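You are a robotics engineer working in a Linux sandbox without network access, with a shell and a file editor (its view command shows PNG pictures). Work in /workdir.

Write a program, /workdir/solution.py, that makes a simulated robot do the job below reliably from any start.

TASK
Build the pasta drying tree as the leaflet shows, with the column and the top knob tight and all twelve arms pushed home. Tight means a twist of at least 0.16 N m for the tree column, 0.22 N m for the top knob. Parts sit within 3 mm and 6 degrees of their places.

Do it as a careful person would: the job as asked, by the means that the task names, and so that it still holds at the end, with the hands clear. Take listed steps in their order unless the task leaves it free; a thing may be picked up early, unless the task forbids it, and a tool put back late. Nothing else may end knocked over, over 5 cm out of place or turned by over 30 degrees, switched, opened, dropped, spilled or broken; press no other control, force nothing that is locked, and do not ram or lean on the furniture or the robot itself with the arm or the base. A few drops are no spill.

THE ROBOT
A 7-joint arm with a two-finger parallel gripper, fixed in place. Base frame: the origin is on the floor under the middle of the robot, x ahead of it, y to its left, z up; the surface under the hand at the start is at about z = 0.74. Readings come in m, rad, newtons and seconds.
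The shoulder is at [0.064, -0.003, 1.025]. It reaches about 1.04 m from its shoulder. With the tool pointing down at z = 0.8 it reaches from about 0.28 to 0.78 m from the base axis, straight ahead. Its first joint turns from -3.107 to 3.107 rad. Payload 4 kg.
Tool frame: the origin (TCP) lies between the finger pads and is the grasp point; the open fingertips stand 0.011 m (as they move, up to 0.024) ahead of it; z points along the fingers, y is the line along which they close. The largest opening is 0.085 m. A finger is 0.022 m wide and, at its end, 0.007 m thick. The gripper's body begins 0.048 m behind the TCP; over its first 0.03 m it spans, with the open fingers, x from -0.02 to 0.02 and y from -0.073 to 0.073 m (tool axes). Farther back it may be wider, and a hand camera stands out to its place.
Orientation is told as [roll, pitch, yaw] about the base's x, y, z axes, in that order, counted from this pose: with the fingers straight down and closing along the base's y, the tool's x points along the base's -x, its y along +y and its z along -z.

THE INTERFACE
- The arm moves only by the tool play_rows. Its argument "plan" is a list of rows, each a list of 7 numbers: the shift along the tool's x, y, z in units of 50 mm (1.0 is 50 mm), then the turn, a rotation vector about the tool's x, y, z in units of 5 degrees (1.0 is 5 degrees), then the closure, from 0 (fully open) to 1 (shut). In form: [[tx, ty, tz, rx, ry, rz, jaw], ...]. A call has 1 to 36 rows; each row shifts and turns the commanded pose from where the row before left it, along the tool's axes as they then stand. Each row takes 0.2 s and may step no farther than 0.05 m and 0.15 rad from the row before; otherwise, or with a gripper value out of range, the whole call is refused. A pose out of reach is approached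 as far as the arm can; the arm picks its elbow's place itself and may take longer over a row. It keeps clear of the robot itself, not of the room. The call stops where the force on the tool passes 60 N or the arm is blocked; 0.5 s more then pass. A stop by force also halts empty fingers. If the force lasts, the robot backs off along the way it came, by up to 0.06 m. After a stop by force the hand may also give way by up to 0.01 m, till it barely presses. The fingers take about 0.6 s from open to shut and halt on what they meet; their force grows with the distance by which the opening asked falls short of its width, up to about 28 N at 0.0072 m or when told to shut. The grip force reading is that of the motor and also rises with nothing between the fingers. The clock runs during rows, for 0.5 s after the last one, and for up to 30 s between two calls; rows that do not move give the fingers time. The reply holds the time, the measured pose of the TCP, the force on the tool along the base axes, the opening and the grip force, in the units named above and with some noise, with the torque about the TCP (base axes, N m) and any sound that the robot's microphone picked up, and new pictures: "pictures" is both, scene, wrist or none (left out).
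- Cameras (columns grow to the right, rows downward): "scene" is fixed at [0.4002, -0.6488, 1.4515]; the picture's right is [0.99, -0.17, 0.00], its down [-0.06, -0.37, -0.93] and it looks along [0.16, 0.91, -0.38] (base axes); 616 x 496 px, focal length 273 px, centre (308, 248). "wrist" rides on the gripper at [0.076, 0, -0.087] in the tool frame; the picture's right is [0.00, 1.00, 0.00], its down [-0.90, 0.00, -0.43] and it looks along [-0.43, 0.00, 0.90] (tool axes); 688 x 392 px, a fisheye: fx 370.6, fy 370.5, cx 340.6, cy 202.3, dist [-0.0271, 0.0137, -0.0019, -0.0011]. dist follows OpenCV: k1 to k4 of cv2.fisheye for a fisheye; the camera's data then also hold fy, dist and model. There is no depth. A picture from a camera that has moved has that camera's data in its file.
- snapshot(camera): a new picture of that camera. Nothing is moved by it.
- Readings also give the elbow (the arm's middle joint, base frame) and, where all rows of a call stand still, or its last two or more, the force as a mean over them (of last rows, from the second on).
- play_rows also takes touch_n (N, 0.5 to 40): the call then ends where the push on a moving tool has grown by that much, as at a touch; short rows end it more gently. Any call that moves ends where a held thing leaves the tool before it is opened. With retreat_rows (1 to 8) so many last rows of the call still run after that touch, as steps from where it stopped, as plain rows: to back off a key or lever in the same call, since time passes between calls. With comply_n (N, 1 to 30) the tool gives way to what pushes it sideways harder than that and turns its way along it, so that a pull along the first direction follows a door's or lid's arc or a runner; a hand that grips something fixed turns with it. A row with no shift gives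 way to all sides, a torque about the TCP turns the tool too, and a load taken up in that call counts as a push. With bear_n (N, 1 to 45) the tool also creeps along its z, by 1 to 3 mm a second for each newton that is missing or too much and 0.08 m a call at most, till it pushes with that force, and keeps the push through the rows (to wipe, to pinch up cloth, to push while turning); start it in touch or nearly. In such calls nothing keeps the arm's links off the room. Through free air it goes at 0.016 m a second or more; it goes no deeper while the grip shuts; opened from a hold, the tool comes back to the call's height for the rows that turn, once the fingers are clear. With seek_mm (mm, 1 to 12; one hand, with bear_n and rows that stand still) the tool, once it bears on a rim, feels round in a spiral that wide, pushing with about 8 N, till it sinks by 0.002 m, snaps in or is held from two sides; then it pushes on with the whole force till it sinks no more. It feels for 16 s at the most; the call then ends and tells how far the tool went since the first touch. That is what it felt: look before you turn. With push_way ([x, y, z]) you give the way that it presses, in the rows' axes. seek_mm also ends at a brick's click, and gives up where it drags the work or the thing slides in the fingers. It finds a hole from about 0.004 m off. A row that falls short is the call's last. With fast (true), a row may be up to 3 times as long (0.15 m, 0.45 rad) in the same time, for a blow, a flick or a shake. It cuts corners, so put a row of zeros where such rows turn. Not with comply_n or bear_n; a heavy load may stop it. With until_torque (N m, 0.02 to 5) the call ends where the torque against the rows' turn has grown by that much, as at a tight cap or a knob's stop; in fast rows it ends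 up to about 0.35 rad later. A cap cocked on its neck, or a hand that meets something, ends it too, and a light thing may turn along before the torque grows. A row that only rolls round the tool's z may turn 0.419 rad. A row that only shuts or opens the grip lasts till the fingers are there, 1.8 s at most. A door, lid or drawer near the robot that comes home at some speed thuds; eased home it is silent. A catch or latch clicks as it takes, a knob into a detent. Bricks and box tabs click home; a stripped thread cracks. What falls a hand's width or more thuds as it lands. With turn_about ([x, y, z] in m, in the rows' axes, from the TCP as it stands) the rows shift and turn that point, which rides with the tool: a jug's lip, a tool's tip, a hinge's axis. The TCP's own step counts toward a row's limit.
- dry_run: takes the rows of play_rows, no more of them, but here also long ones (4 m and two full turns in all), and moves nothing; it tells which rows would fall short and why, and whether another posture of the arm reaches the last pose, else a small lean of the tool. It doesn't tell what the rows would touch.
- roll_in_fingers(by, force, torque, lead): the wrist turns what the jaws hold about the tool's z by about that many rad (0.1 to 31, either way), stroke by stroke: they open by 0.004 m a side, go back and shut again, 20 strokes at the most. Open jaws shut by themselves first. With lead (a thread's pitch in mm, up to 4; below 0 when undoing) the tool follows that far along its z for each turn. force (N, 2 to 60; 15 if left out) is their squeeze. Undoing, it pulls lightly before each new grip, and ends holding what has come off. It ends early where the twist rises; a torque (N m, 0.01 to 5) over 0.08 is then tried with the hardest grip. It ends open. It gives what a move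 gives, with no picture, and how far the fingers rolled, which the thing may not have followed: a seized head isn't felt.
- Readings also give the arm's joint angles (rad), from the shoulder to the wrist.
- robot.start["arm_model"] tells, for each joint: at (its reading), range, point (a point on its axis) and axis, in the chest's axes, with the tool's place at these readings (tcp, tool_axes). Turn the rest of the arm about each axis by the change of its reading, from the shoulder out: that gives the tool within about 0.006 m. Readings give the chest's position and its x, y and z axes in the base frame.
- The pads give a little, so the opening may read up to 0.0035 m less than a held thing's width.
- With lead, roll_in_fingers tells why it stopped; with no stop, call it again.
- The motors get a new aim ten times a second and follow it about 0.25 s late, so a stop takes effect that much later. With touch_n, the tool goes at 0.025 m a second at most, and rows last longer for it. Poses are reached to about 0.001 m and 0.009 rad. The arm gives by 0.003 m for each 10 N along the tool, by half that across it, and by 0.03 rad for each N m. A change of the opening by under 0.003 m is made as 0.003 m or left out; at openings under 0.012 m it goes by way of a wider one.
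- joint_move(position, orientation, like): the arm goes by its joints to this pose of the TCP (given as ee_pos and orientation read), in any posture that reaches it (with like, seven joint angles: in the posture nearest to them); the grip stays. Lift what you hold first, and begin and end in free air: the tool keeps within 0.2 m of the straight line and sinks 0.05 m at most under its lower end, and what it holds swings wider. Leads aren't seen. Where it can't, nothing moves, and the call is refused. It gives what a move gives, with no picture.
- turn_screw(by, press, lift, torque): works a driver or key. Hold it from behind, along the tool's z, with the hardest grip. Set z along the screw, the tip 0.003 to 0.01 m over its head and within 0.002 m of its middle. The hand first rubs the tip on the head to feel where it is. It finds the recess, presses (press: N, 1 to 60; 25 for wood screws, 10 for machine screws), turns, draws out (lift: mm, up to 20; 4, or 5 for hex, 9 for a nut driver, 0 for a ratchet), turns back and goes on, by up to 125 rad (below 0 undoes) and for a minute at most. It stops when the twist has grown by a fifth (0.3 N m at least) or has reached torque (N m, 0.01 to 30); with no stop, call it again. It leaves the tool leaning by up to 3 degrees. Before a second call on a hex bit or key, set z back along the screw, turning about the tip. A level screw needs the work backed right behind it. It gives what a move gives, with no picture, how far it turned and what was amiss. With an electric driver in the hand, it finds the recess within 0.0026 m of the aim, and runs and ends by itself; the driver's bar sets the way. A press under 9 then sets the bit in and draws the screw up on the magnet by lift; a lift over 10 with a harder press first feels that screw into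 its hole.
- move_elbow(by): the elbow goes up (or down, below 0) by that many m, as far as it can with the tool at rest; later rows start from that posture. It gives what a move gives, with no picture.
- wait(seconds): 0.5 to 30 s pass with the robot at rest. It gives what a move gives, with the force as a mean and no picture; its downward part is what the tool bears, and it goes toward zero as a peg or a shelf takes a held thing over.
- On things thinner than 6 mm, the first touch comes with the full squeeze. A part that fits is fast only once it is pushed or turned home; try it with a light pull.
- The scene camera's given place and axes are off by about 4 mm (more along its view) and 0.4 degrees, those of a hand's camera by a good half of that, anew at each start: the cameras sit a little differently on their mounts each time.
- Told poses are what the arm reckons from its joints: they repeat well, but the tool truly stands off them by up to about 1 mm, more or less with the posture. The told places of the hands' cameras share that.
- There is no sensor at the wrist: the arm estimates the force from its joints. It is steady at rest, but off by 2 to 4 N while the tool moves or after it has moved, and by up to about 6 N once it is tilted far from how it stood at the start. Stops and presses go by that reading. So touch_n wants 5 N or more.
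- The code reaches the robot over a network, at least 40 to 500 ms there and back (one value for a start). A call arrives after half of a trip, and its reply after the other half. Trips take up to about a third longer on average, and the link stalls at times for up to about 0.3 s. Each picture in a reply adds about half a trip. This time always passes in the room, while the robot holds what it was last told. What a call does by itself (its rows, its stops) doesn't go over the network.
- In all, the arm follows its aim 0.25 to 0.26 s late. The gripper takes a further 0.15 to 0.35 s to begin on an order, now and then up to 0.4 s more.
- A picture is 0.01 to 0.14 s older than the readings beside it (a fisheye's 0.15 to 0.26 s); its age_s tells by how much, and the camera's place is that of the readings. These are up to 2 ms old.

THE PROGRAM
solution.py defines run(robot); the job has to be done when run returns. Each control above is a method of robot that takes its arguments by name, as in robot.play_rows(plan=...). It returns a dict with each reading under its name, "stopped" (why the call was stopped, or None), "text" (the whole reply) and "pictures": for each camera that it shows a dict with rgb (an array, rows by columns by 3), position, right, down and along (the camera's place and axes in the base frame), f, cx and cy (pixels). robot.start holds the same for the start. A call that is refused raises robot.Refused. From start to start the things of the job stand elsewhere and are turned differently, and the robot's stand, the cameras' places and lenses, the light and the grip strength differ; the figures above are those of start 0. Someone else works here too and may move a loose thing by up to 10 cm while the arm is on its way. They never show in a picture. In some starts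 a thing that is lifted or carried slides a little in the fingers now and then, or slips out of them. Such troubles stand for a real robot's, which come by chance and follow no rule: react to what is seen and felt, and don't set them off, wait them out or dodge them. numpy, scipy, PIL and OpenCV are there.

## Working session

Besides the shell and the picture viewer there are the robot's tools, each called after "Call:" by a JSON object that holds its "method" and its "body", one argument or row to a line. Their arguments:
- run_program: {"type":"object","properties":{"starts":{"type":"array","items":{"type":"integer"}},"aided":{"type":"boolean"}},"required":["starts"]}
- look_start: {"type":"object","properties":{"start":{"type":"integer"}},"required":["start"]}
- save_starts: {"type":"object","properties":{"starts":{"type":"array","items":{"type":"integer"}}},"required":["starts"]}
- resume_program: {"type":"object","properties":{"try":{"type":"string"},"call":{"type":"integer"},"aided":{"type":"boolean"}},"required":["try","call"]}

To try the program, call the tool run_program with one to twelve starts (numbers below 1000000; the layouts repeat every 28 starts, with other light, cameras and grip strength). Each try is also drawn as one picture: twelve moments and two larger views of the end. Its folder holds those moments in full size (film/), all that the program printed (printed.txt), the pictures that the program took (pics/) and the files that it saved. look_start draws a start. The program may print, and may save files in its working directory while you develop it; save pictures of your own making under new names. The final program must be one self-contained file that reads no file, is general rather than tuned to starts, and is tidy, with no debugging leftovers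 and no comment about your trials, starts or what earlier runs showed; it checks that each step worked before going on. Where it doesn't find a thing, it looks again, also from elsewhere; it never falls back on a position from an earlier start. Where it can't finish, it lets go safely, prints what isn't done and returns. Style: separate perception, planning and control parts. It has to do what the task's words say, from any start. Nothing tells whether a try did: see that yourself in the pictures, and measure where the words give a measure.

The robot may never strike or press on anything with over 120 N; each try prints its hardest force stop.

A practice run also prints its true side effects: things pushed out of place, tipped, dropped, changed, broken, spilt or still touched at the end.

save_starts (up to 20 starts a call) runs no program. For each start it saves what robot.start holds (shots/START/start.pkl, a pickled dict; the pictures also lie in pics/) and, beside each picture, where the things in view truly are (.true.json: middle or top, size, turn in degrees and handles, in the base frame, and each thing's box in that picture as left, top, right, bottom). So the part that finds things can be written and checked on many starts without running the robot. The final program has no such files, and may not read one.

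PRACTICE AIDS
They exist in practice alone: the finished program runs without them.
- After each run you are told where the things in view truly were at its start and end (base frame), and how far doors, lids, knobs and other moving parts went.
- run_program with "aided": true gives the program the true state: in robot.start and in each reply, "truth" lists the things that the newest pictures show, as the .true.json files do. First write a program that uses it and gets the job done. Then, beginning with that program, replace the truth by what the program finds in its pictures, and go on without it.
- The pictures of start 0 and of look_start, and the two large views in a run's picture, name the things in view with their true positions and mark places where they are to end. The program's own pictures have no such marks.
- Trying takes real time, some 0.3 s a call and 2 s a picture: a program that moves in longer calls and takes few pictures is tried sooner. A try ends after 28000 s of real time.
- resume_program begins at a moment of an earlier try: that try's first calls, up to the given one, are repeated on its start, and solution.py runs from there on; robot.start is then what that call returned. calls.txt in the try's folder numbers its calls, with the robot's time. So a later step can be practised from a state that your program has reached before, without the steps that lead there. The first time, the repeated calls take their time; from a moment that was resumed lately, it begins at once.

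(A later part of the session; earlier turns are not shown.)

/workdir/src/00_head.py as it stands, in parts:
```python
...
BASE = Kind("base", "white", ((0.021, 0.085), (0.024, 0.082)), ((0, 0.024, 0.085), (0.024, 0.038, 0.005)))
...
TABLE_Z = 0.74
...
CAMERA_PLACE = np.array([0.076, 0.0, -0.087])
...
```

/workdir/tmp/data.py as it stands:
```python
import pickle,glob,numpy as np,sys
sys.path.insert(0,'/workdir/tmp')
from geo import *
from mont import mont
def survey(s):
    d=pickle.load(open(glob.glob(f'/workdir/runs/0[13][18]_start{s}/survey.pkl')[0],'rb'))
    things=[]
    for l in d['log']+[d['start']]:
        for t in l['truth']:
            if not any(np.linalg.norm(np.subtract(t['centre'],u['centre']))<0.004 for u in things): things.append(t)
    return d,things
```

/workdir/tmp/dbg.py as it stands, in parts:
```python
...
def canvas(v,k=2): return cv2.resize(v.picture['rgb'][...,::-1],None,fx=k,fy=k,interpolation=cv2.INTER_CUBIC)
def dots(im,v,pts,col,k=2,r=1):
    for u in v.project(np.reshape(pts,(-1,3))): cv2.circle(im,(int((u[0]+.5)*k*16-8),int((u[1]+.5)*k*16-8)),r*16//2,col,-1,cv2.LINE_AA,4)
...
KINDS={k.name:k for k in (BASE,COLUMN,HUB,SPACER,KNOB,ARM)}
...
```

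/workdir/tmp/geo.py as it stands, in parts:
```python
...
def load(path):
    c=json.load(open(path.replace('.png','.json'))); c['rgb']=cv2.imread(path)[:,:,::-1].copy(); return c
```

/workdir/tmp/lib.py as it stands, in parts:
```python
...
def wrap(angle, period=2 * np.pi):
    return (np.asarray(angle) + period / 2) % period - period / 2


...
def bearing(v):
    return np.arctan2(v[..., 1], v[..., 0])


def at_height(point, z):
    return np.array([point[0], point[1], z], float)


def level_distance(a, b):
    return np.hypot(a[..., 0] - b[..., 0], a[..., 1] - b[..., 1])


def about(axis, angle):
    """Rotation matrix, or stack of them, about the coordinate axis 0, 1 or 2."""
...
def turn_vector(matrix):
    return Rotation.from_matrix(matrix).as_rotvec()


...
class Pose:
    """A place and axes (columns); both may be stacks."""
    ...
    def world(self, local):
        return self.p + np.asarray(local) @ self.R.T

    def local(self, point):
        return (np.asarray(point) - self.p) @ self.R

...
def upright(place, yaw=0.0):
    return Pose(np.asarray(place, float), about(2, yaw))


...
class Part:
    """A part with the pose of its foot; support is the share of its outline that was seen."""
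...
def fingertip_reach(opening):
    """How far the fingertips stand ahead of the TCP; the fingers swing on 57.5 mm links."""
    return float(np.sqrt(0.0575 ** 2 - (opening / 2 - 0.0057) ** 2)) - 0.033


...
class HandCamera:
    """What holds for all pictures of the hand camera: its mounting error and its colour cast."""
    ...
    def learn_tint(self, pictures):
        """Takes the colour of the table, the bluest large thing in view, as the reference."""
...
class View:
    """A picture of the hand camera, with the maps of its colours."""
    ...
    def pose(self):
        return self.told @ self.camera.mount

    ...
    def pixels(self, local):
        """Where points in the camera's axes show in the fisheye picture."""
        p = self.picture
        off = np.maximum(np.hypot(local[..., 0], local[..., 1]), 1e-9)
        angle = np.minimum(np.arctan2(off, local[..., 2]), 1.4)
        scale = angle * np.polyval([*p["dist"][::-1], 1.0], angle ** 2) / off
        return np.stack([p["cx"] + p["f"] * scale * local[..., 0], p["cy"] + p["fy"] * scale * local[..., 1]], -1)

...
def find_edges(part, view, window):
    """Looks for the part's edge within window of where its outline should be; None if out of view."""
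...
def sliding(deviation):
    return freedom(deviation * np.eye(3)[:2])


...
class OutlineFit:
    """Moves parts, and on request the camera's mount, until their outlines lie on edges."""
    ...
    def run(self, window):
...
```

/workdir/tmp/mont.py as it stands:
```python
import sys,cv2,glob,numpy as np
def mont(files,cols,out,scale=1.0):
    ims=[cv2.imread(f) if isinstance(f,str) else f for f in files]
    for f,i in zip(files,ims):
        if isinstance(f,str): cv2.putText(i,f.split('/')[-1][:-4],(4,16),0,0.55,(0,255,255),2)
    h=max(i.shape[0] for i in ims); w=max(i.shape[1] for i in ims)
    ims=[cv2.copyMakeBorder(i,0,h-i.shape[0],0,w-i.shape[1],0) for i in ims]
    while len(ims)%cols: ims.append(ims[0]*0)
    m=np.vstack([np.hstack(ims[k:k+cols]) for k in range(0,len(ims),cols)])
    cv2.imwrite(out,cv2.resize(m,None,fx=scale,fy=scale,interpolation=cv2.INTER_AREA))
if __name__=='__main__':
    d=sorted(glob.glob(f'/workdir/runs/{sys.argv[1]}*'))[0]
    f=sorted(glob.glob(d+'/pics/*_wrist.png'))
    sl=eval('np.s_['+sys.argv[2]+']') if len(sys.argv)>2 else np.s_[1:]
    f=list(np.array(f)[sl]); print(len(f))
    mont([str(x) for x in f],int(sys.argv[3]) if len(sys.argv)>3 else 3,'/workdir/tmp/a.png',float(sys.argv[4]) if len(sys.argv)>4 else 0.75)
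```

Call:
{"method": "run_program", "body": {
  "starts": [0,1,2,3,4,5,6],
  "aided": true
}}

```text
start 0: the program ran to its end; ended at 106 s after 53 calls; force stops 0; side effects: none; picture: runs/039_start0/film.png
truly, at the start (base frame, m): marble base middle [0.437, 0.291, 0.759], turned -39.0 degrees; arm hub middle [0.112, 0.498, 0.754], turned 165.0 degrees; tree spacer middle [0.328, 0.202, 0.75], turned -157.0 degrees; drying arm middle [0.196, 0.773, 0.746], turned 34.0 degrees; drying arm middle [0.04, 0.619, 0.746], turned 134.0 degrees; drying arm middle [0.247, 0.595, 0.762], turned 52.0 degrees; drying arm middle [0.364, 0.478, 0.746], turned -126.0 degrees; arm hub middle [0.081, 0.689, 0.754], turned 69.0 degrees; tree spacer middle [0.805, -0.027, 0.75], turned 43.0 degrees; drying arm middle [0.435, 0.631, 0.746], turned 144.0 degrees; drying arm middle [0.349, 0.516, 0.762], turned 52.0 degrees; drying arm middle [0.59, 0.312, 0.746], turned -111.0 degrees; drying arm middle [0.792, 0.03, 0.746], turned 48.0 degrees; arm hub middle [0.243, 0.311, 0.754], turned -175.0 degrees; tree spacer middle [0.596, -0.042, 0.75], turned 105.0 degrees; drying arm middle [0.698, 0.174, 0.762], turned 46.0 degrees
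truly, at the end (base frame, m): marble base middle [0.437, 0.291, 0.759], turned -39.0 degrees; arm hub middle [0.112, 0.498, 0.754], turned 165.0 degrees; tree spacer middle [0.328, 0.202, 0.75], turned -157.0 degrees; drying arm middle [0.196, 0.773, 0.746], turned 34.0 degrees; drying arm middle [0.04, 0.619, 0.746], turned 134.0 degrees; drying arm middle [0.247, 0.595, 0.762], turned 52.0 degrees; drying arm middle [0.364, 0.478, 0.746], turned -126.0 degrees; arm hub middle [0.081, 0.689, 0.754], turned 69.0 degrees; tree spacer middle [0.805, -0.027, 0.75], turned 43.0 degrees; drying arm middle [0.435, 0.631, 0.746], turned 144.0 degrees; drying arm middle [0.349, 0.516, 0.762], turned 52.0 degrees; drying arm middle [0.59, 0.312, 0.746], turned -111.0 degrees; drying arm middle [0.792, 0.03, 0.746], turned 48.0 degrees; arm hub middle [0.243, 0.311, 0.754], turned -175.0 degrees; tree spacer middle [0.596, -0.042, 0.75], turned 105.0 degrees; drying arm middle [0.698, 0.174, 0.762], turned 46.0 degrees
55 9173 [-5. 50.] 9.9
72 6671 [-6. 34.] 13.2
89 3074 [-6. 19.] 16.8
38 8004 [-4. 63.] 21.6
21 6332 [-4. 62.] 24.9
4 8164 [-5. 75.] 28.4
-13 9225 [-3. 96.] 31.7
-30 6262 [ 10. 108.] 35.0

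start 1: the program ran to its end; ended at 126 s after 56 calls; force stops 0; side effects: none; picture: runs/039_start1/film.png
truly, at the start (base frame, m): marble base middle [0.571, 0.033, 0.759], turned -91.0 degrees; arm hub middle [0.43, 0.468, 0.754], turned 105.0 degrees; tree spacer middle [0.648, -0.147, 0.75], turned 178.0 degrees; drying arm middle [0.552, 0.53, 0.749], turned 92.0 degrees; drying arm middle [0.562, 0.393, 0.762], turned 13.0 degrees; drying arm middle [0.571, 0.351, 0.762], turned 13.0 degrees; drying arm middle [0.581, 0.308, 0.762], turned 13.0 degrees; arm hub middle [0.434, 0.283, 0.754], turned 154.0 degrees; tree spacer middle [0.487, -0.175, 0.75], turned -108.0 degrees; drying arm middle [0.59, 0.267, 0.762], turned 13.0 degrees; drying arm middle [0.306, 0.411, 0.746], turned 104.0 degrees; drying arm middle [0.602, -0.268, 0.762], turned -14.0 degrees; drying arm middle [0.592, -0.31, 0.762], turned -14.0 degrees; arm hub middle [0.328, 0.195, 0.754], turned 141.0 degrees; tree spacer middle [0.283, -0.072, 0.75], turned -122.0 degrees; drying arm middle [0.582, -0.353, 0.762], turned -14.0 degrees
truly, at the end (base frame, m): marble base middle [0.571, 0.033, 0.759], turned -91.0 degrees; arm hub middle [0.43, 0.468, 0.754], turned 105.0 degrees; tree spacer middle [0.648, -0.147, 0.75], turned 178.0 degrees; drying arm middle [0.552, 0.53, 0.749], turned 92.0 degrees; drying arm middle [0.562, 0.393, 0.762], turned 13.0 degrees; drying arm middle [0.571, 0.351, 0.762], turned 13.0 degrees; drying arm middle [0.581, 0.308, 0.762], turned 13.0 degrees; arm hub middle [0.434, 0.283, 0.754], turned 154.0 degrees; tree spacer middle [0.487, -0.175, 0.75], turned -108.0 degrees; drying arm middle [0.59, 0.267, 0.762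], turned 13.0 degrees; drying arm middle [0.306, 0.411, 0.746], turned 104.0 degrees; drying arm middle [0.602, -0.268, 0.762], turned -14.0 degrees; drying arm middle [0.592, -0.31, 0.762], turned -14.0 degrees; arm hub middle [0.328, 0.195, 0.754], turned 141.0 degrees; tree spacer middle [0.283, -0.072, 0.75], turned -122.0 degrees; drying arm middle [0.582, -0.353, 0.762], turned -14.0 degrees
-41 8956 [-5. 98.] 6.3
-24 7101 [-7. 81.] 10.1
-7 8075 [-6. 64.] 14.0
10 8566 [-9. 59.] 17.9
27 7444 [-9. 44.] 21.9
44 4823 [-11.  28.] 25.7
-58 9920 [ -3. 108.] 33.5
-75 8203 [  3. 115.] 37.3
-92 6514 [ 19. 120.] 41.1

start 2: the program ran to its end; ended at 94 s after 51 calls; force stops 0; side effects: none; picture: runs/039_start2/film.png
truly, at the start (base frame, m): marble base middle [0.357, -0.083, 0.759], turned 104.0 degrees; arm hub middle [0.277, 0.355, 0.754], turned 111.0 degrees; tree spacer middle [0.267, -0.507, 0.75], turned -53.0 degrees; drying arm middle [0.386, 0.292, 0.746], turned 87.0 degrees; drying arm middle [0.589, 0.342, 0.759], turned 180.0 degrees; drying arm middle [0.504, 0.405, 0.746], turned 169.0 degrees; drying arm middle [0.379, 0.097, 0.746], turned 175.0 degrees; arm hub middle [0.292, 0.254, 0.754], turned -19.0 degrees; tree spacer middle [0.327, -0.246, 0.75], turned -89.0 degrees; drying arm middle [0.581, -0.122, 0.746], turned 108.0 degrees; drying arm middle [0.622, 0.221, 0.746], turned 87.0 degrees; drying arm middle [0.436, -0.219, 0.746], turned 172.0 degrees; drying arm middle [0.314, -0.379, 0.746], turned -151.0 degrees; arm hub middle [0.346, 0.162, 0.754], turned -86.0 degrees; tree spacer middle [0.392, -0.296, 0.75], turned -70.0 degrees; drying arm middle [0.536, -0.368, 0.762], turned -4.0 degrees
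truly, at the end (base frame, m): marble base middle [0.357, -0.083, 0.759], turned 104.0 degrees; arm hub middle [0.277, 0.355, 0.754], turned 111.0 degrees; drying arm middle [0.386, 0.292, 0.746], turned 87.0 degrees; drying arm middle [0.589, 0.342, 0.759], turned 180.0 degrees; drying arm middle [0.504, 0.405, 0.746], turned 169.0 degrees; drying arm middle [0.379, 0.097, 0.746], turned 175.0 degrees; arm hub middle [0.292, 0.254, 0.754], turned -19.0 degrees; tree spacer middle [0.327, -0.246, 0.75], turned -89.0 degrees; drying arm middle [0.581, -0.122, 0.746], turned 108.0 degrees; drying arm middle [0.622, 0.221, 0.746], turned 87.0 degrees; drying arm middle [0.436, -0.219, 0.746], turned 172.0 degrees; drying arm middle [0.314, -0.379, 0.746], turned -151.0 degrees; arm hub middle [0.346, 0.162, 0.754], turned -86.0 degrees; tree spacer middle [0.392, -0.296, 0.75], turned -70.0 degrees; drying arm middle [0.536, -0.368, 0.762], turned -4.0 degrees; drying arm middle [0.534, -0.41, 0.762], turned -4.0 degrees
-50 9383 [-5. 99.] 4.7
-33 7791 [-5. 83.] 7.6
-16 7952 [-3. 66.] 10.6
1 8953 [-5. 60.] 13.5
18 7850 [-10.  51.] 16.4
35 5720 [-10.  35.] 19.3
52 2500 [-14.  20.] 22.2
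-67 8631 [ -3. 110.] 29.9
-84 6940 [ 10. 117.] 32.8
skip 0.22 0.8 0.5713404792683399
skip 0.22 -0.8 0.5713404792683416

start 3: the program ran to its end; ended at 96 s after 54 calls; force stops 0; side effects: none; picture: runs/039_start3/film.png
truly, at the start (base frame, m): marble base middle [0.424, 0.325, 0.759], turned -38.0 degrees; arm hub middle [0.162, 0.475, 0.754], turned -94.0 degrees; tree spacer middle [0.403, 0.138, 0.75], turned -64.0 degrees; drying arm middle [0.235, 0.648, 0.762], turned 46.0 degrees; drying arm middle [0.266, 0.618, 0.762], turned 46.0 degrees; drying arm middle [0.17, 0.711, 0.746], turned -3.0 degrees; drying arm middle [0.328, 0.557, 0.762], turned 46.0 degrees; arm hub middle [0.095, 0.604, 0.754], turned 33.0 degrees; tree spacer middle [0.604, -0.071, 0.75], turned -112.0 degrees; drying arm middle [0.199, 0.404, 0.746], turned -136.0 degrees; drying arm middle [0.389, 0.498, 0.762], turned 46.0 degrees; drying arm middle [0.521, 0.009, 0.746], turned 124.0 degrees; drying arm middle [0.735, 0.21, 0.762], turned -117.0 degrees; arm hub middle [0.546, 0.241, 0.754], turned -125.0 degrees; tree spacer middle [0.628, 0.289, 0.75], turned -159.0 degrees; drying arm middle [0.77, 0.145, 0.762], turned 56.0 degrees
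truly, at the end (base frame, m): marble base middle [0.424, 0.325, 0.759], turned -38.0 degrees; arm hub middle [0.162, 0.475, 0.754], turned -94.0 degrees; tree spacer middle [0.403, 0.138, 0.75], turned -64.0 degrees; drying arm middle [0.235, 0.648, 0.762], turned 46.0 degrees; drying arm middle [0.266, 0.618, 0.762], turned 46.0 degrees; drying arm middle [0.17, 0.711, 0.746], turned -3.0 degrees; drying arm middle [0.328, 0.557, 0.762], turned 46.0 degrees; arm hub middle [0.095, 0.604, 0.754], turned 33.0 degrees; tree spacer middle [0.604, -0.071, 0.75], turned -112.0 degrees; drying arm middle [0.199, 0.404, 0.746], turned -136.0 degrees; drying arm middle [0.389, 0.498, 0.762], turned 46.0 degrees; drying arm middle [0.521, 0.009, 0.746], turned 124.0 degrees; drying arm middle [0.735, 0.21, 0.762], turned -117.0 degrees; arm hub middle [0.546, 0.241, 0.754], turned -125.0 degrees; tree spacer middle [0.628, 0.289, 0.75], turned -159.0 degrees; drying arm middle [0.77, 0.145, 0.762], turned 56.0 degrees
60 8055 [-6. 43.] 9.7
77 4938 [-6. 27.] 13.0
43 8806 [-3. 59.] 16.6
26 6714 [-4. 61.] 19.5
9 7244 [-5. 62.] 22.3
-8 10059 [-4. 91.] 25.1
-25 7849 [  4. 103.] 28.0
-42 5232 [ 20. 112.] 32.3

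start 4: the program ran to its end; ended at 98 s after 53 calls; force stops 0; side effects: none; picture: runs/039_start4/film.png
truly, at the start (base frame, m): marble base middle [0.578, 0.048, 0.759], turned 8.0 degrees; arm hub middle [0.393, 0.23, 0.754], turned -15.0 degrees; tree spacer middle [0.469, -0.51, 0.75], turned 69.0 degrees; drying arm middle [0.669, 0.547, 0.749], turned 112.0 degrees; drying arm middle [0.357, 0.408, 0.746], turned -81.0 degrees; drying arm middle [0.689, 0.391, 0.762], turned -165.0 degrees; drying arm middle [0.733, 0.334, 0.762], turned 14.0 degrees; arm hub middle [0.499, 0.436, 0.754], turned -110.0 degrees; tree spacer middle [0.573, -0.114, 0.75], turned 96.0 degrees; drying arm middle [0.487, 0.542, 0.746], turned -10.0 degrees; drying arm middle [0.726, 0.245, 0.762], turned -166.0 degrees; drying arm middle [0.692, -0.164, 0.746], turned 175.0 degrees; drying arm middle [0.359, -0.311, 0.746], turned 75.0 degrees; arm hub middle [0.383, 0.082, 0.754], turned -90.0 degrees; tree spacer middle [0.436, -0.058, 0.75], turned 16.0 degrees; drying arm middle [0.637, -0.297, 0.762], turned 20.0 degrees
truly, at the end (base frame, m): marble base middle [0.578, 0.048, 0.759], turned 8.0 degrees; arm hub middle [0.393, 0.23, 0.754], turned -15.0 degrees; tree spacer middle [0.469, -0.51, 0.75], turned 69.0 degrees; drying arm middle [0.669, 0.547, 0.749], turned 112.0 degrees; drying arm middle [0.357, 0.408, 0.746], turned -81.0 degrees; drying arm middle [0.689, 0.391, 0.762], turned -165.0 degrees; drying arm middle [0.733, 0.334, 0.762], turned 14.0 degrees; arm hub middle [0.499, 0.436, 0.754], turned -110.0 degrees; tree spacer middle [0.573, -0.114, 0.75], turned 96.0 degrees; drying arm middle [0.487, 0.542, 0.746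], turned -10.0 degrees; drying arm middle [0.726, 0.245, 0.762], turned -166.0 degrees; drying arm middle [0.692, -0.164, 0.746], turned 175.0 degrees; drying arm middle [0.359, -0.311, 0.746], turned 75.0 degrees; arm hub middle [0.383, 0.082, 0.754], turned -90.0 degrees; tree spacer middle [0.436, -0.058, 0.75], turned 16.0 degrees; drying arm middle [0.637, -0.297, 0.762], turned 20.0 degrees
-52 8936 [-3. 88.] 4.5
-35 8052 [-5. 67.] 7.5
-18 6824 [-5. 61.] 10.5
-1 8175 [-4. 62.] 13.5
16 8815 [-5. 48.] 16.5
33 6270 [-6. 32.] 19.5
50 2742 [-6. 17.] 22.5
-69 6642 [  6. 103.] 30.3

start 5: the program ran to its end; ended at 106 s after 53 calls; force stops 0; side effects: none; picture: runs/039_start5/film.png
truly, at the start (base frame, m): marble base middle [0.447, 0.065, 0.759], turned 3.0 degrees; arm hub middle [0.352, 0.606, 0.754], turned 86.0 degrees; tree spacer middle [0.633, 0.003, 0.75], turned -98.0 degrees; drying arm middle [0.654, 0.354, 0.759], turned 0.0 degrees; drying arm middle [0.413, 0.483, 0.746], turned -2.0 degrees; drying arm middle [0.577, 0.396, 0.762], turned 3.0 degrees; drying arm middle [0.585, 0.537, 0.746], turned -176.0 degrees; arm hub middle [0.407, 0.384, 0.754], turned 86.0 degrees; tree spacer middle [0.363, -0.276, 0.75], turned -80.0 degrees; drying arm middle [0.719, 0.197, 0.746], turned 95.0 degrees; drying arm middle [0.494, 0.262, 0.746], turned 82.0 degrees; drying arm middle [0.394, -0.065, 0.746], turned 165.0 degrees; drying arm middle [0.538, -0.21, 0.752], turned -83.0 degrees; arm hub middle [0.426, 0.255, 0.754], turned -115.0 degrees; tree spacer middle [0.616, -0.078, 0.75], turned 5.0 degrees; drying arm middle [0.693, -0.074, 0.746], turned -106.0 degrees
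truly, at the end (base frame, m): marble base middle [0.447, 0.065, 0.759], turned 3.0 degrees; arm hub middle [0.352, 0.606, 0.754], turned 86.0 degrees; tree spacer middle [0.633, 0.003, 0.75], turned -98.0 degrees; drying arm middle [0.654, 0.354, 0.759], turned 0.0 degrees; drying arm middle [0.413, 0.483, 0.746], turned -2.0 degrees; drying arm middle [0.577, 0.396, 0.762], turned 3.0 degrees; drying arm middle [0.585, 0.537, 0.746], turned -176.0 degrees; arm hub middle [0.407, 0.384, 0.754], turned 86.0 degrees; tree spacer middle [0.363, -0.276, 0.75], turned -80.0 degrees; drying arm middle [0.719, 0.197, 0.746], turned 95.0 degrees; drying arm middle [0.494, 0.262, 0.746], turned 82.0 degrees; drying arm middle [0.394, -0.065, 0.746], turned 165.0 degrees; drying arm middle [0.538, -0.21, 0.752], turned -83.0 degrees; arm hub middle [0.426, 0.255, 0.754], turned -115.0 degrees; tree spacer middle [0.616, -0.078, 0.75], turned 5.0 degrees; drying arm middle [0.693, -0.074, 0.746], turned -106.0 degrees
-41 8904 [-4. 92.] 5.8
-24 6966 [-6. 69.] 9.1
-7 6973 [-5. 63.] 12.4
10 8607 [-5. 54.] 15.7
27 8344 [-6. 43.] 19.0
44 5158 [-7. 26.] 22.3
-58 7985 [ -2. 104.] 29.6
-75 7154 [ 10. 114.] 32.9

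start 6: the program ran to its end; ended at 110 s after 54 calls; force stops 0; side effects: none; picture: runs/039_start6/film.png
truly, at the start (base frame, m): marble base middle [0.455, 0.07, 0.759], turned -90.0 degrees; arm hub middle [0.399, 0.406, 0.754], turned 54.0 degrees; tree spacer middle [0.338, -0.124, 0.75], turned 9.0 degrees; drying arm middle [0.507, 0.571, 0.749], turned 109.0 degrees; drying arm middle [0.259, 0.445, 0.746], turned 106.0 degrees; drying arm middle [0.631, 0.117, 0.746], turned -150.0 degrees; drying arm middle [0.63, 0.4, 0.755], turned 14.0 degrees; arm hub middle [0.386, 0.612, 0.754], turned -162.0 degrees; tree spacer middle [0.307, -0.072, 0.75], turned 170.0 degrees; drying arm middle [0.666, 0.237, 0.746], turned -16.0 degrees; drying arm middle [0.498, 0.233, 0.75], turned 42.0 degrees; drying arm middle [0.613, -0.353, 0.756], turned 179.0 degrees; drying arm middle [0.399, -0.174, 0.755], turned 175.0 degrees; arm hub middle [0.256, 0.211, 0.754], turned -85.0 degrees; tree spacer middle [0.316, -0.006, 0.75], turned -33.0 degrees; drying arm middle [0.647, -0.077, 0.746], turned -81.0 degrees
truly, at the end (base frame, m): marble base middle [0.455, 0.07, 0.759], turned -90.0 degrees; arm hub middle [0.399, 0.406, 0.754], turned 54.0 degrees; tree spacer middle [0.338, -0.124, 0.75], turned 9.0 degrees; drying arm middle [0.507, 0.571, 0.749], turned 109.0 degrees; drying arm middle [0.259, 0.445, 0.746], turned 106.0 degrees; drying arm middle [0.631, 0.117, 0.746], turned -150.0 degrees; drying arm middle [0.63, 0.4, 0.755], turned 14.0 degrees; arm hub middle [0.386, 0.612, 0.754], turned -162.0 degrees; tree spacer middle [0.307, -0.072, 0.75], turned 170.0 degrees; drying arm middle [0.666, 0.237, 0.746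], turned -16.0 degrees; drying arm middle [0.498, 0.233, 0.75], turned 42.0 degrees; drying arm middle [0.613, -0.353, 0.756], turned 179.0 degrees; drying arm middle [0.399, -0.174, 0.755], turned 175.0 degrees; arm hub middle [0.256, 0.211, 0.754], turned -85.0 degrees; tree spacer middle [0.316, -0.006, 0.75], turned -33.0 degrees; drying arm middle [0.647, -0.077, 0.746], turned -81.0 degrees
27 8551 [-6. 46.] 10.5
44 5855 [-10.  30.] 13.8
61 2436 [-7. 14.] 17.2
10 8670 [-6. 60.] 22.1
-7 7374 [-7. 65.] 25.4
-24 6824 [-5. 81.] 28.7
-41 8220 [-5. 96.] 31.9
-58 7718 [ -3. 101.] 35.2
-75 7359 [  6. 112.] 38.7
```

```bash
cd /workdir && cat >> tmp/dbg.py <<'E'
import glob
def cal(s):
    d=pickle.load(open(sorted(glob.glob(f'/workdir/runs/0[34][90]_start{s}/survey.pkl'))[-1],'rb'))
    cam=HandCamera(); cam.learn_tint([l['pic'] for l in d['log'] if l['tag']=='sweep'])
    things=[]
    for l in d['log']+[d['start']]:
        for t in l['truth']:
            if not any(np.linalg.norm(np.subtract(t['centre'],u['centre']))<0.004 for u in things): things.append(t)
    vs=[View(cam,l['pic'],l['opening']) for l in d['log']]
    for v,l in zip(vs,d['log']): v.tag=l['tag']
    return cam,vs,things,d
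E
cat > tmp/t_cal.py <<'E'
import sys,time; sys.path.insert(0,'/workdir/tmp')
from dbg import *
for s in eval(sys.argv[1]):
    cam,vs,th,d=cal(s)
    tb=np.array([t['centre'] for t in th if 'base' in t['name']][0])
    sw=[v for v in vs if v.tag=='sweep']; hi=[v for v in vs if v.tag[0]==0.36]; lo=[v for v in vs if v.tag[0]==0.22]
    print(s,'aim-pose',np.round(np.max([np.linalg.norm(l['aim'][0]-l['pose'][0]) for l in d['log']]),4))
    for name,views,allp in (('hi',hi,0),('lo',lo,0),('hi+lo',hi+lo,0),('sweep*',sw,1),('sw+hi*',sw+hi,1),('all*',sw+hi+lo,1)):
        if not views: continue
        cam.mount=upright(np.zeros(3))
        parts=[Part(BASE,upright(at_height(tb,TABLE_Z)))]
        if allp: parts+=[Part(KINDS[t['name'].split()[-1]],upright(at_height(t['centre'],TABLE_Z))) for t in th if t['name'].split()[-1] in('hub','spacer')]
        tp=np.array([p.pose.p for p in parts])
        f=OutlineFit(parts,[sliding(0.01)]*len(parts),views,True); f.run(0.008)
        e=(np.array([p.pose.p for p in parts])-tp)*1e3
        print(f"  {name:7s}",'mount',np.round(cam.mount.p*1e3,1),np.round(np.degrees(turn_vector(cam.mount.R)),2),'base err',np.round(e[0,:2],1),'rms',np.round(np.sqrt((e**2).sum(1).mean()),1),'sup',round(parts[0].support,2),'swell',np.round(f.moved[f.swell]*0.5,2))
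E
python3 tmp/t_cal.py "range(7)"
```

```text
0 aim-pose 0.0005
  hi      mount [ 0.2 -0.6  8.6] [-0.07 -0.07 -0.07] base err [1.8 0.5] rms 1.9 sup 0.98 swell 0.33
  lo      mount [-0.3 -1.4  8.9] [-0.15 -0.01 -0.1 ] base err [ 1.3 -0.1] rms 1.4 sup 0.98 swell -0.08
  hi+lo   mount [-0.5 -2.   8.3] [-0.3   0.04 -0.08] base err [1.4 0. ] rms 1.4 sup 0.96 swell 0.37
  sweep*  mount [0.6 0.  6.7] [-0.08 -0.11  0.2 ] base err [1.9 0.7] rms 2.3 sup 0.92 swell 0.67
  sw+hi*  mount [ 0.7 -0.9  6.5] [-0.12 -0.16  0.25] base err [2.  0.5] rms 2.5 sup 0.9 swell 0.7
  all*    mount [-0.1 -1.   7.2] [-0.12 -0.07  0.26] base err [1.6 0.1] rms 2.2 sup 0.92 swell 0.71
1 aim-pose 0.0007
  hi      mount [ 0.4  1.7 -0.8] [ 0.22  0.12 -0.04] base err [-0.7  0.2] rms 0.7 sup 0.97 swell 0.06
  lo      mount [ 1.   0.  -2.2] [ 0.02 -0.07  0.07] base err [-0.6  0.1] rms 0.6 sup 0.97 swell 0.19
  hi+lo   mount [-0.1 -0.5 -2.6] [-0.12  0.21 -0.09] base err [-0.6  0.1] rms 0.7 sup 0.97 swell 0.41
  sweep*  mount [ 1.3 -0.1 -2.7] [-0.   -0.01 -0.14] base err [-0.4 -0.5] rms 0.8 sup 0.89 swell 0.29
  sw+hi*  mount [ 0.7  0.1 -1.8] [ 0.01  0.09 -0.15] base err [-0.6  0.1] rms 0.8 sup 0.94 swell 0.2
  all*    mount [ 0.4 -0.1 -1.9] [-0.    0.12 -0.14] base err [-0.6  0.1] rms 0.8 sup 0.95 swell 0.13
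2 aim-pose 0.0008
  hi      mount [-0.6 -0.1  3.4] [0.13 0.04 0.03] base err [ 0.8 -0.2] rms 0.8 sup 0.99 swell 0.17
  lo      mount [-1.4 -1.9  3.2] [-0.02  0.15  0.07] base err [ 0.6 -0.1] rms 0.6 sup 0.97 swell 0.06
  hi+lo   mount [-1.5 -2.8  2.6] [-0.27  0.17  0.03] base err [ 0.6 -0.1] rms 0.6 sup 0.98 swell 0.4
  sweep*  mount [-0.9 -1.   1.4] [-0.1  -0.08 -0.04] base err [ 2.  -0.2] rms 1.9 sup 0.93 swell 0.39
  sw+hi*  mount [-0.5 -1.4  2.9] [-0.03  0.02  0.03] base err [ 0.9 -0.2] rms 1.0 sup 0.96 swell 0.25
  all*    mount [-0.8 -2.1  3.1] [-0.1   0.04  0.05] base err [ 0.8 -0.1] rms 1.0 sup 0.96 swell 0.21
3 aim-pose 0.0006
  hi      mount [0.1 2.7 3.6] [0.05 0.09 0.03] base err [0.  0.3] rms 0.3 sup 0.99 swell 0.32
  lo      mount [-0.8  1.5  3.7] [-0.12  0.16 -0.03] base err [-0.2 -0. ] rms 0.2 sup 0.99 swell 0.26
  hi+lo   mount [-1.4  1.3  3.5] [-0.16  0.32 -0.09] base err [-0.1  0.1] rms 0.1 sup 0.99 swell 0.36
  sweep*  mount [-1.1  1.3  2.5] [-0.04  0.03  0.13] base err [2.1 0.2] rms 2.1 sup 0.95 swell 0.44
  sw+hi*  mount [-0.5  2.3  4.1] [0.02 0.18 0.05] base err [0.1 0.3] rms 0.6 sup 0.98 swell 0.22
  all*    mount [-0.9  1.8  4. ] [-0.03  0.22  0.05] base err [-0.   0.1] rms 0.6 sup 0.98 swell 0.19
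4 aim-pose 0.0006
  hi      mount [-1.4  1.4  1.1] [ 0.17 -0.    0.02] base err [-0.3 -1.4] rms 1.5 sup 0.99 swell 0.14
  lo      mount [-1.4  0.   0.3] [-0.01  0.08  0.05] base err [-0.4 -1.3] rms 1.3 sup 0.98 swell 0.2
  hi+lo   mount [-0.2 -0.2 -0.1] [-0.07 -0.19  0.17] base err [-0.3 -1.3] rms 1.4 sup 0.98 swell 0.41
  sweep*  mount [ 0.1  1.3 -0.1] [-0.08 -0.26  0.02] base err [0.3 0.2] rms 1.2 sup 0.94 swell 0.42
  sw+hi*  mount [0.1 0.2 0.1] [ 0.03 -0.25  0.23] base err [-0.2 -1.5] rms 1.2 sup 0.97 swell 0.3
  all*    mount [-0.1  0.   0.2] [ 0.01 -0.23  0.24] base err [-0.3 -1.3] rms 1.3 sup 0.97 swell 0.25
5 aim-pose 0.0007
  hi      mount [1.1 2.2 4.7] [0.26 0.22 0.07] base err [-2.1  0.3] rms 2.1 sup 0.96 swell 0.62
  lo      mount [1.1 0.7 5.4] [0.12 0.16 0.26] base err [-1.8  0.3] rms 1.8 sup 0.96 swell 0.57
  hi+lo   mount [0.7 0.1 5.7] [-0.01  0.25  0.19] base err [-1.8  0.3] rms 1.9 sup 0.96 swell 0.41
  sweep*  mount [ 0.5 -0.3  4.8] [0.12 0.02 0.14] base err [-0.4 -1. ] rms 1.0 sup 0.89 swell 0.53
  sw+hi*  mount [1.8 0.8 6.8] [ 0.14  0.13 -0.03] base err [-2.   0.3] rms 2.1 sup 0.94 swell 0.23
  all*    mount [1.6 0.4 6.5] [ 0.1   0.15 -0.01] base err [-1.8  0.3] rms 1.9 sup 0.95 swell 0.18
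6 aim-pose 0.0005
  hi      mount [0.4 1.6 1.3] [ 0.06 -0.06 -0.17] base err [ 0.3 -1. ] rms 1.1 sup 0.98 swell 0.13
  lo      mount [ 0.6 -0.2  0.3] [-0.17 -0.11 -0.19] base err [ 0.1 -0.7] rms 0.7 sup 0.97 swell 0.26
  hi+lo   mount [ 0.6 -0.7  0. ] [-0.29 -0.09 -0.25] base err [ 0.1 -0.8] rms 0.8 sup 0.97 swell 0.43
  sweep*  mount [ 1.2 -0.6  0. ] [-0.34 -0.23 -0.17] base err [ 1.  -0.8] rms 1.0 sup 0.89 swell 0.38
  sw+hi*  mount [ 1.3 -1.3  0.6] [-0.33 -0.2  -0.1 ] base err [ 0.4 -1. ] rms 1.2 sup 0.94 swell 0.24
  all*    mount [ 1.  -0.8  0.5] [-0.26 -0.18 -0.09] base err [ 0.3 -0.8] rms 1.2 sup 0.95 swell 0.2
```

```bash
cd /workdir && cat > tmp/t_cal2.py <<'E'
import sys,time; sys.path.insert(0,'/workdir/tmp')
from dbg import *
res={}
ims=[]
for s in range(7):
    cam,vs,th,d=cal(s)
    tb=np.array([t['centre'] for t in th if 'base' in t['name']][0])
    views=[v for v in vs if v.tag[0] in (0.36,0.22)]
    p=Part(BASE,upright(at_height(tb,TABLE_Z)))
    f=OutlineFit([p],[sliding(0.01)],views,True); f.run(0.008)
    for v in views:
        e=find_edges(p,v,0); a=np.abs(wrap(bearing(e.points-p.pose.p)-bearing(v.pose.p-p.pose.p)))
        res.setdefault((v.tag[0],v.tag[2]),[]).append(np.c_[a,e.offset,e.strength])
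    if s in (0,3):
        for v in views[7:10]:
            im=canvas(v,1); dots(im,v,find_edges(p,v,0).points[::4],(0,0,255),1,2); ims.append(im)
for k,r in res.items():
    r=np.vstack(r); r=r[r[:,2]>.5]; b=np.digitize(r[:,0],np.radians(np.arange(20,180,20)))
    print(k,np.round([np.median(r[b==i,1]) if (b==i).any() else np.nan for i in range(9)],2))
mont(ims,3,'/workdir/tmp/a.png',0.9)
E
python3 tmp/t_cal2.py
```

```text
(0.36, 0.0) [1.15 0.91 0.46 0.37 0.33 0.35 0.34 0.36 0.43]
(0.36, 0.5) [0.13 0.15 0.26 0.5  0.26 0.41 0.59 0.61 0.59]
(0.36, -0.2) [0.36 0.38 0.39 0.34 0.33 0.29 0.28 0.22 0.25]
(0.22, 0) [0.48 0.49 0.48 0.39 0.35 0.41 0.42 0.41 0.48]
(0.22, 0.5) [0.16 0.15 0.61 0.34 0.23 0.47 0.54 0.58 0.6 ]
(0.22, -0.2) [0.35 0.33 0.39 0.41 0.41 0.37 0.38 0.33 0.35]
```

View /workdir/tmp/a.png

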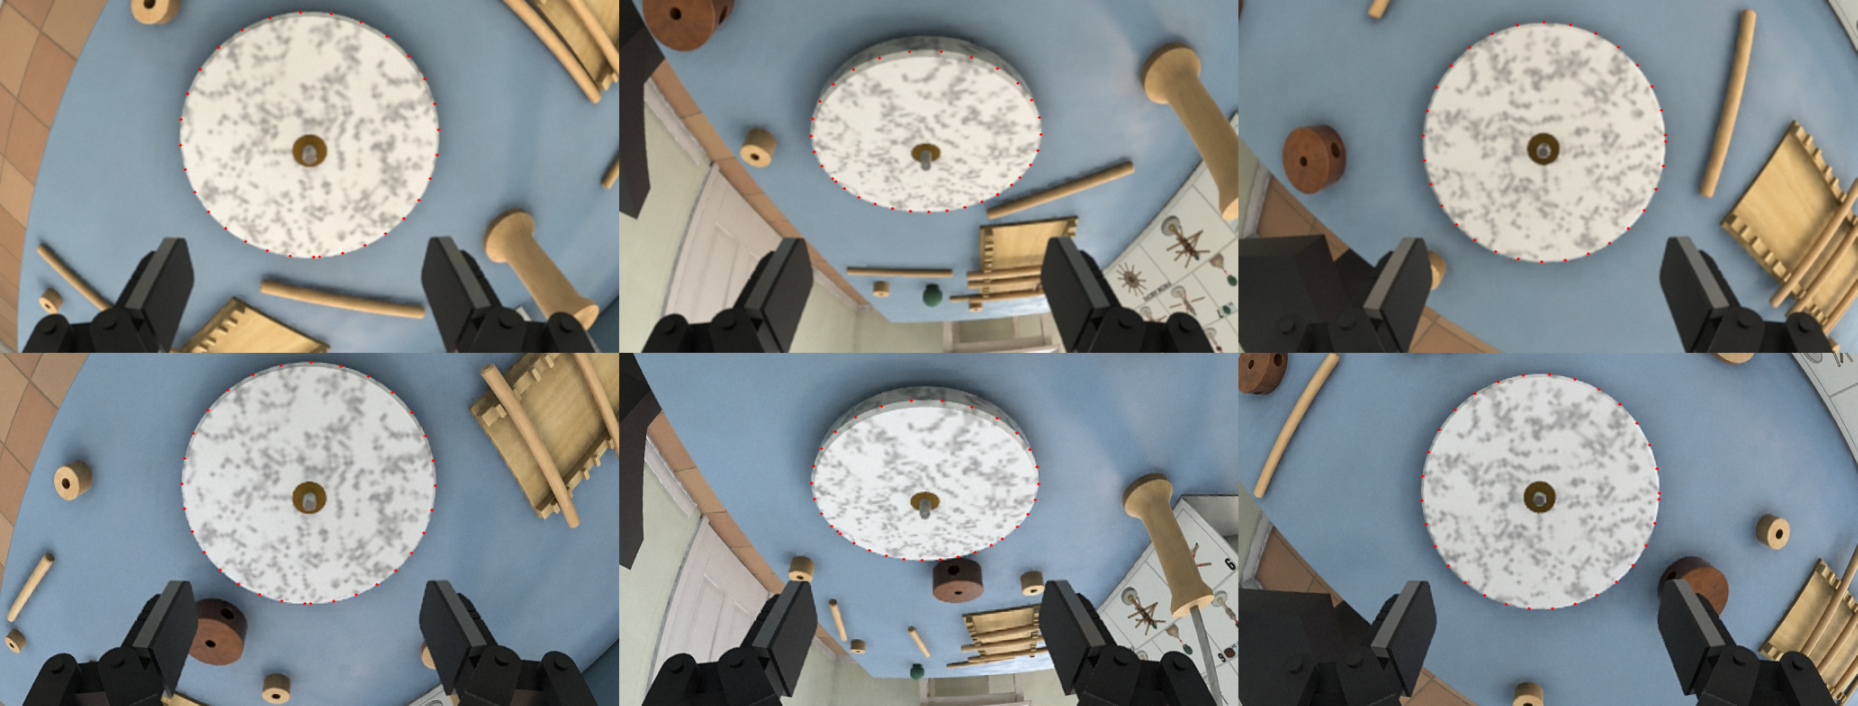

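```bash
cd /workdir && cat > tmp/t_cal.py <<'E'
import sys,time; sys.path.insert(0,'/workdir/tmp')
from dbg import *
for s in eval(sys.argv[1]):
    cam,vs,th,d=cal(s)
    tb=np.array([t['centre'] for t in th if 'base' in t['name']][0])
    sw=[v for v in vs if v.tag=='sweep']; ab=[v for v in vs if v.tag[0] in (0.36,0.22) and level_distance(v.told.p,tb)<0.085]
    for name,views,allp in (('above',ab,0),('sw+ab*',sw+ab,1)):
        cam.mount=upright(np.zeros(3))
        parts=[Part(BASE,upright(at_height(tb,TABLE_Z)))]
        if allp: parts+=[Part(KINDS[t['name'].split()[-1]],upright(at_height(t['centre'],TABLE_Z))) for t in th if t['name'].split()[-1] in('hub','spacer')]
        tp=np.array([p.pose.p for p in parts])
        f=OutlineFit(parts,[sliding(0.01)]*len(parts),views,True); f.run(0.008)
        e=(np.array([p.pose.p for p in parts])-tp)*1e3
        tcp=Pose(CAMERA_PLACE,about(1,-0.445)@about(2,np.pi/2)); x=tcp.local([0,0,0.03])
        print(s,f"  {name:7s}",len(views),'mount',np.round(cam.mount.p*1e3,1),np.round(np.degrees(turn_vector(cam.mount.R)),2),'base err',np.round(e[0,:2],1),'tcp',np.round((cam.mount.world(x)-x)*1e3,1),'swell',np.round(f.moved[f.swell:]*0.5,1))
    if s==0:
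        ims=[]
    cam.mount=upright(np.zeros(3)); OutlineFit([Part(BASE,upright(at_height(tb,TABLE_Z)))],[sliding(0.01)],ab,True).run(0.008)
    row=[]
    for v in (vs[-4],vs[-2]):
        o=0.0853 if v is vs[-4] else d['log'][-2]['opening']; im=canvas(v,4)
        camp=Pose(CAMERA_PLACE,about(1,-0.445)@about(2,np.pi/2))@cam.mount
        P=np.array([[x,sg*(o/2+y),fingertip_reach(o)] for x in(-0.011,0.011) for sg in(-1,1) for y in (0,0.007)])
        for u in v.pixels(camp.local(P)): cv2.circle(im,(int(u[0]*4+2),int(u[1]*4+2)),3,(0,0,255),-1)
        for sg in ((-1,1) if o>0.05 else (0,)):
            u=(v.pixels(camp.local(np.array([0,sg*(o/2+0.003),fingertip_reach(o)])))*4).astype(int); w=120 if sg else 250
            row.append(im[u[1]-130:u[1]+130,u[0]-w:u[0]+w])
    ims.append(np.hstack(row))
mont(ims,2,'/workdir/tmp/a.png',1)
E
python3 tmp/t_cal.py "range(7)"
```

```text
0   above   7 mount [-0.9 -1.7  8.2] [-0.22  0.14 -0.02] base err [ 1.4 -0.1] tcp [-0.6 -1.2  8.2] swell [0.3]
0   sw+ab*  15 mount [-0.4 -1.   7.6] [-0.06 -0.    0.33] base err [ 1.6 -0.1] tcp [-0.5 -0.8  7.6] swell [ 0.6 -0.9 -0.1 -1.1 -0.4 -1.2 -0.4]
1   above   7 mount [-0.1 -0.6 -2.3] [-0.13  0.2   0.09] base err [-0.6  0.1] tcp [ 0.3 -0.2 -2.3] swell [0.3]
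1   sw+ab*  16 mount [ 0.5 -0.1 -1.9] [-0.01  0.11 -0.14] base err [-0.6  0.1] tcp [ 0.8 -0.1 -1.9] swell [ 0.1 -0.9 -0.3 -0.9 -0.3 -0.9 -0.1]
2   above   5 mount [-1.6 -2.8  3. ] [-0.26  0.17  0.02] base err [ 0.6 -0.1] tcp [-1.2 -2.1  2.9] swell [0.2]
2   sw+ab*  14 mount [-0.9 -1.8  3. ] [-0.04  0.05  0.07] base err [ 0.8 -0.1] tcp [-0.8 -1.7  3. ] swell [ 0.2 -1.1  0.1 -1.  -0.2 -1.  -0.3]
3   above   7 mount [-1.5  0.9  3.8] [-0.25  0.33 -0.02] base err [-0.1 -0. ] tcp [-0.7  1.5  3.7] swell [0.2]
3   sw+ab*  15 mount [-0.8  2.1  3.9] [0.03 0.19 0.07] base err [0.  0.1] tcp [-0.3  2.   3.9] swell [ 0.2 -0.8 -0.2 -0.8 -0.3 -1.  -0.3]
4   above   7 mount [-0.3 -0.4  0.2] [-0.11 -0.17 -0.03] base err [-0.3 -1.3] tcp [-0.7 -0.1  0.1] swell [0.3]
4   sw+ab*  15 mount [-0.  -0.1  0.2] [-0.03 -0.24  0.21] base err [-0.3 -1.3] tcp [-0.7 -0.1  0.2] swell [ 0.3 -1.  -0.2 -0.9 -0.3 -1.  -0.1]
5   above   7 mount [0.7 0.1 6. ] [-0.    0.27  0.07] base err [-1.8  0.3] tcp [1.3 0.1 6. ] swell [0.2]
5   sw+ab*  15 mount [1.5 0.4 6.4] [ 0.08  0.12 -0.03] base err [-1.8  0.3] tcp [1.8 0.2 6.4] swell [ 0.2 -1.  -0.3 -0.9 -0.4 -1.  -0.3]
6   above   7 mount [ 0.5 -0.8  0.2] [-0.31 -0.08 -0.02] base err [ 0.1 -0.7] tcp [ 0.3 -0.   0.1] swell [0.3]
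6   sw+ab*  16 mount [ 1.1 -0.8  0.6] [-0.27 -0.17 -0.11] base err [ 0.2 -0.8] tcp [ 0.7 -0.1  0.5] swell [ 0.1 -0.8 -0.2 -0.9 -0.3 -1.  -0.1]
```

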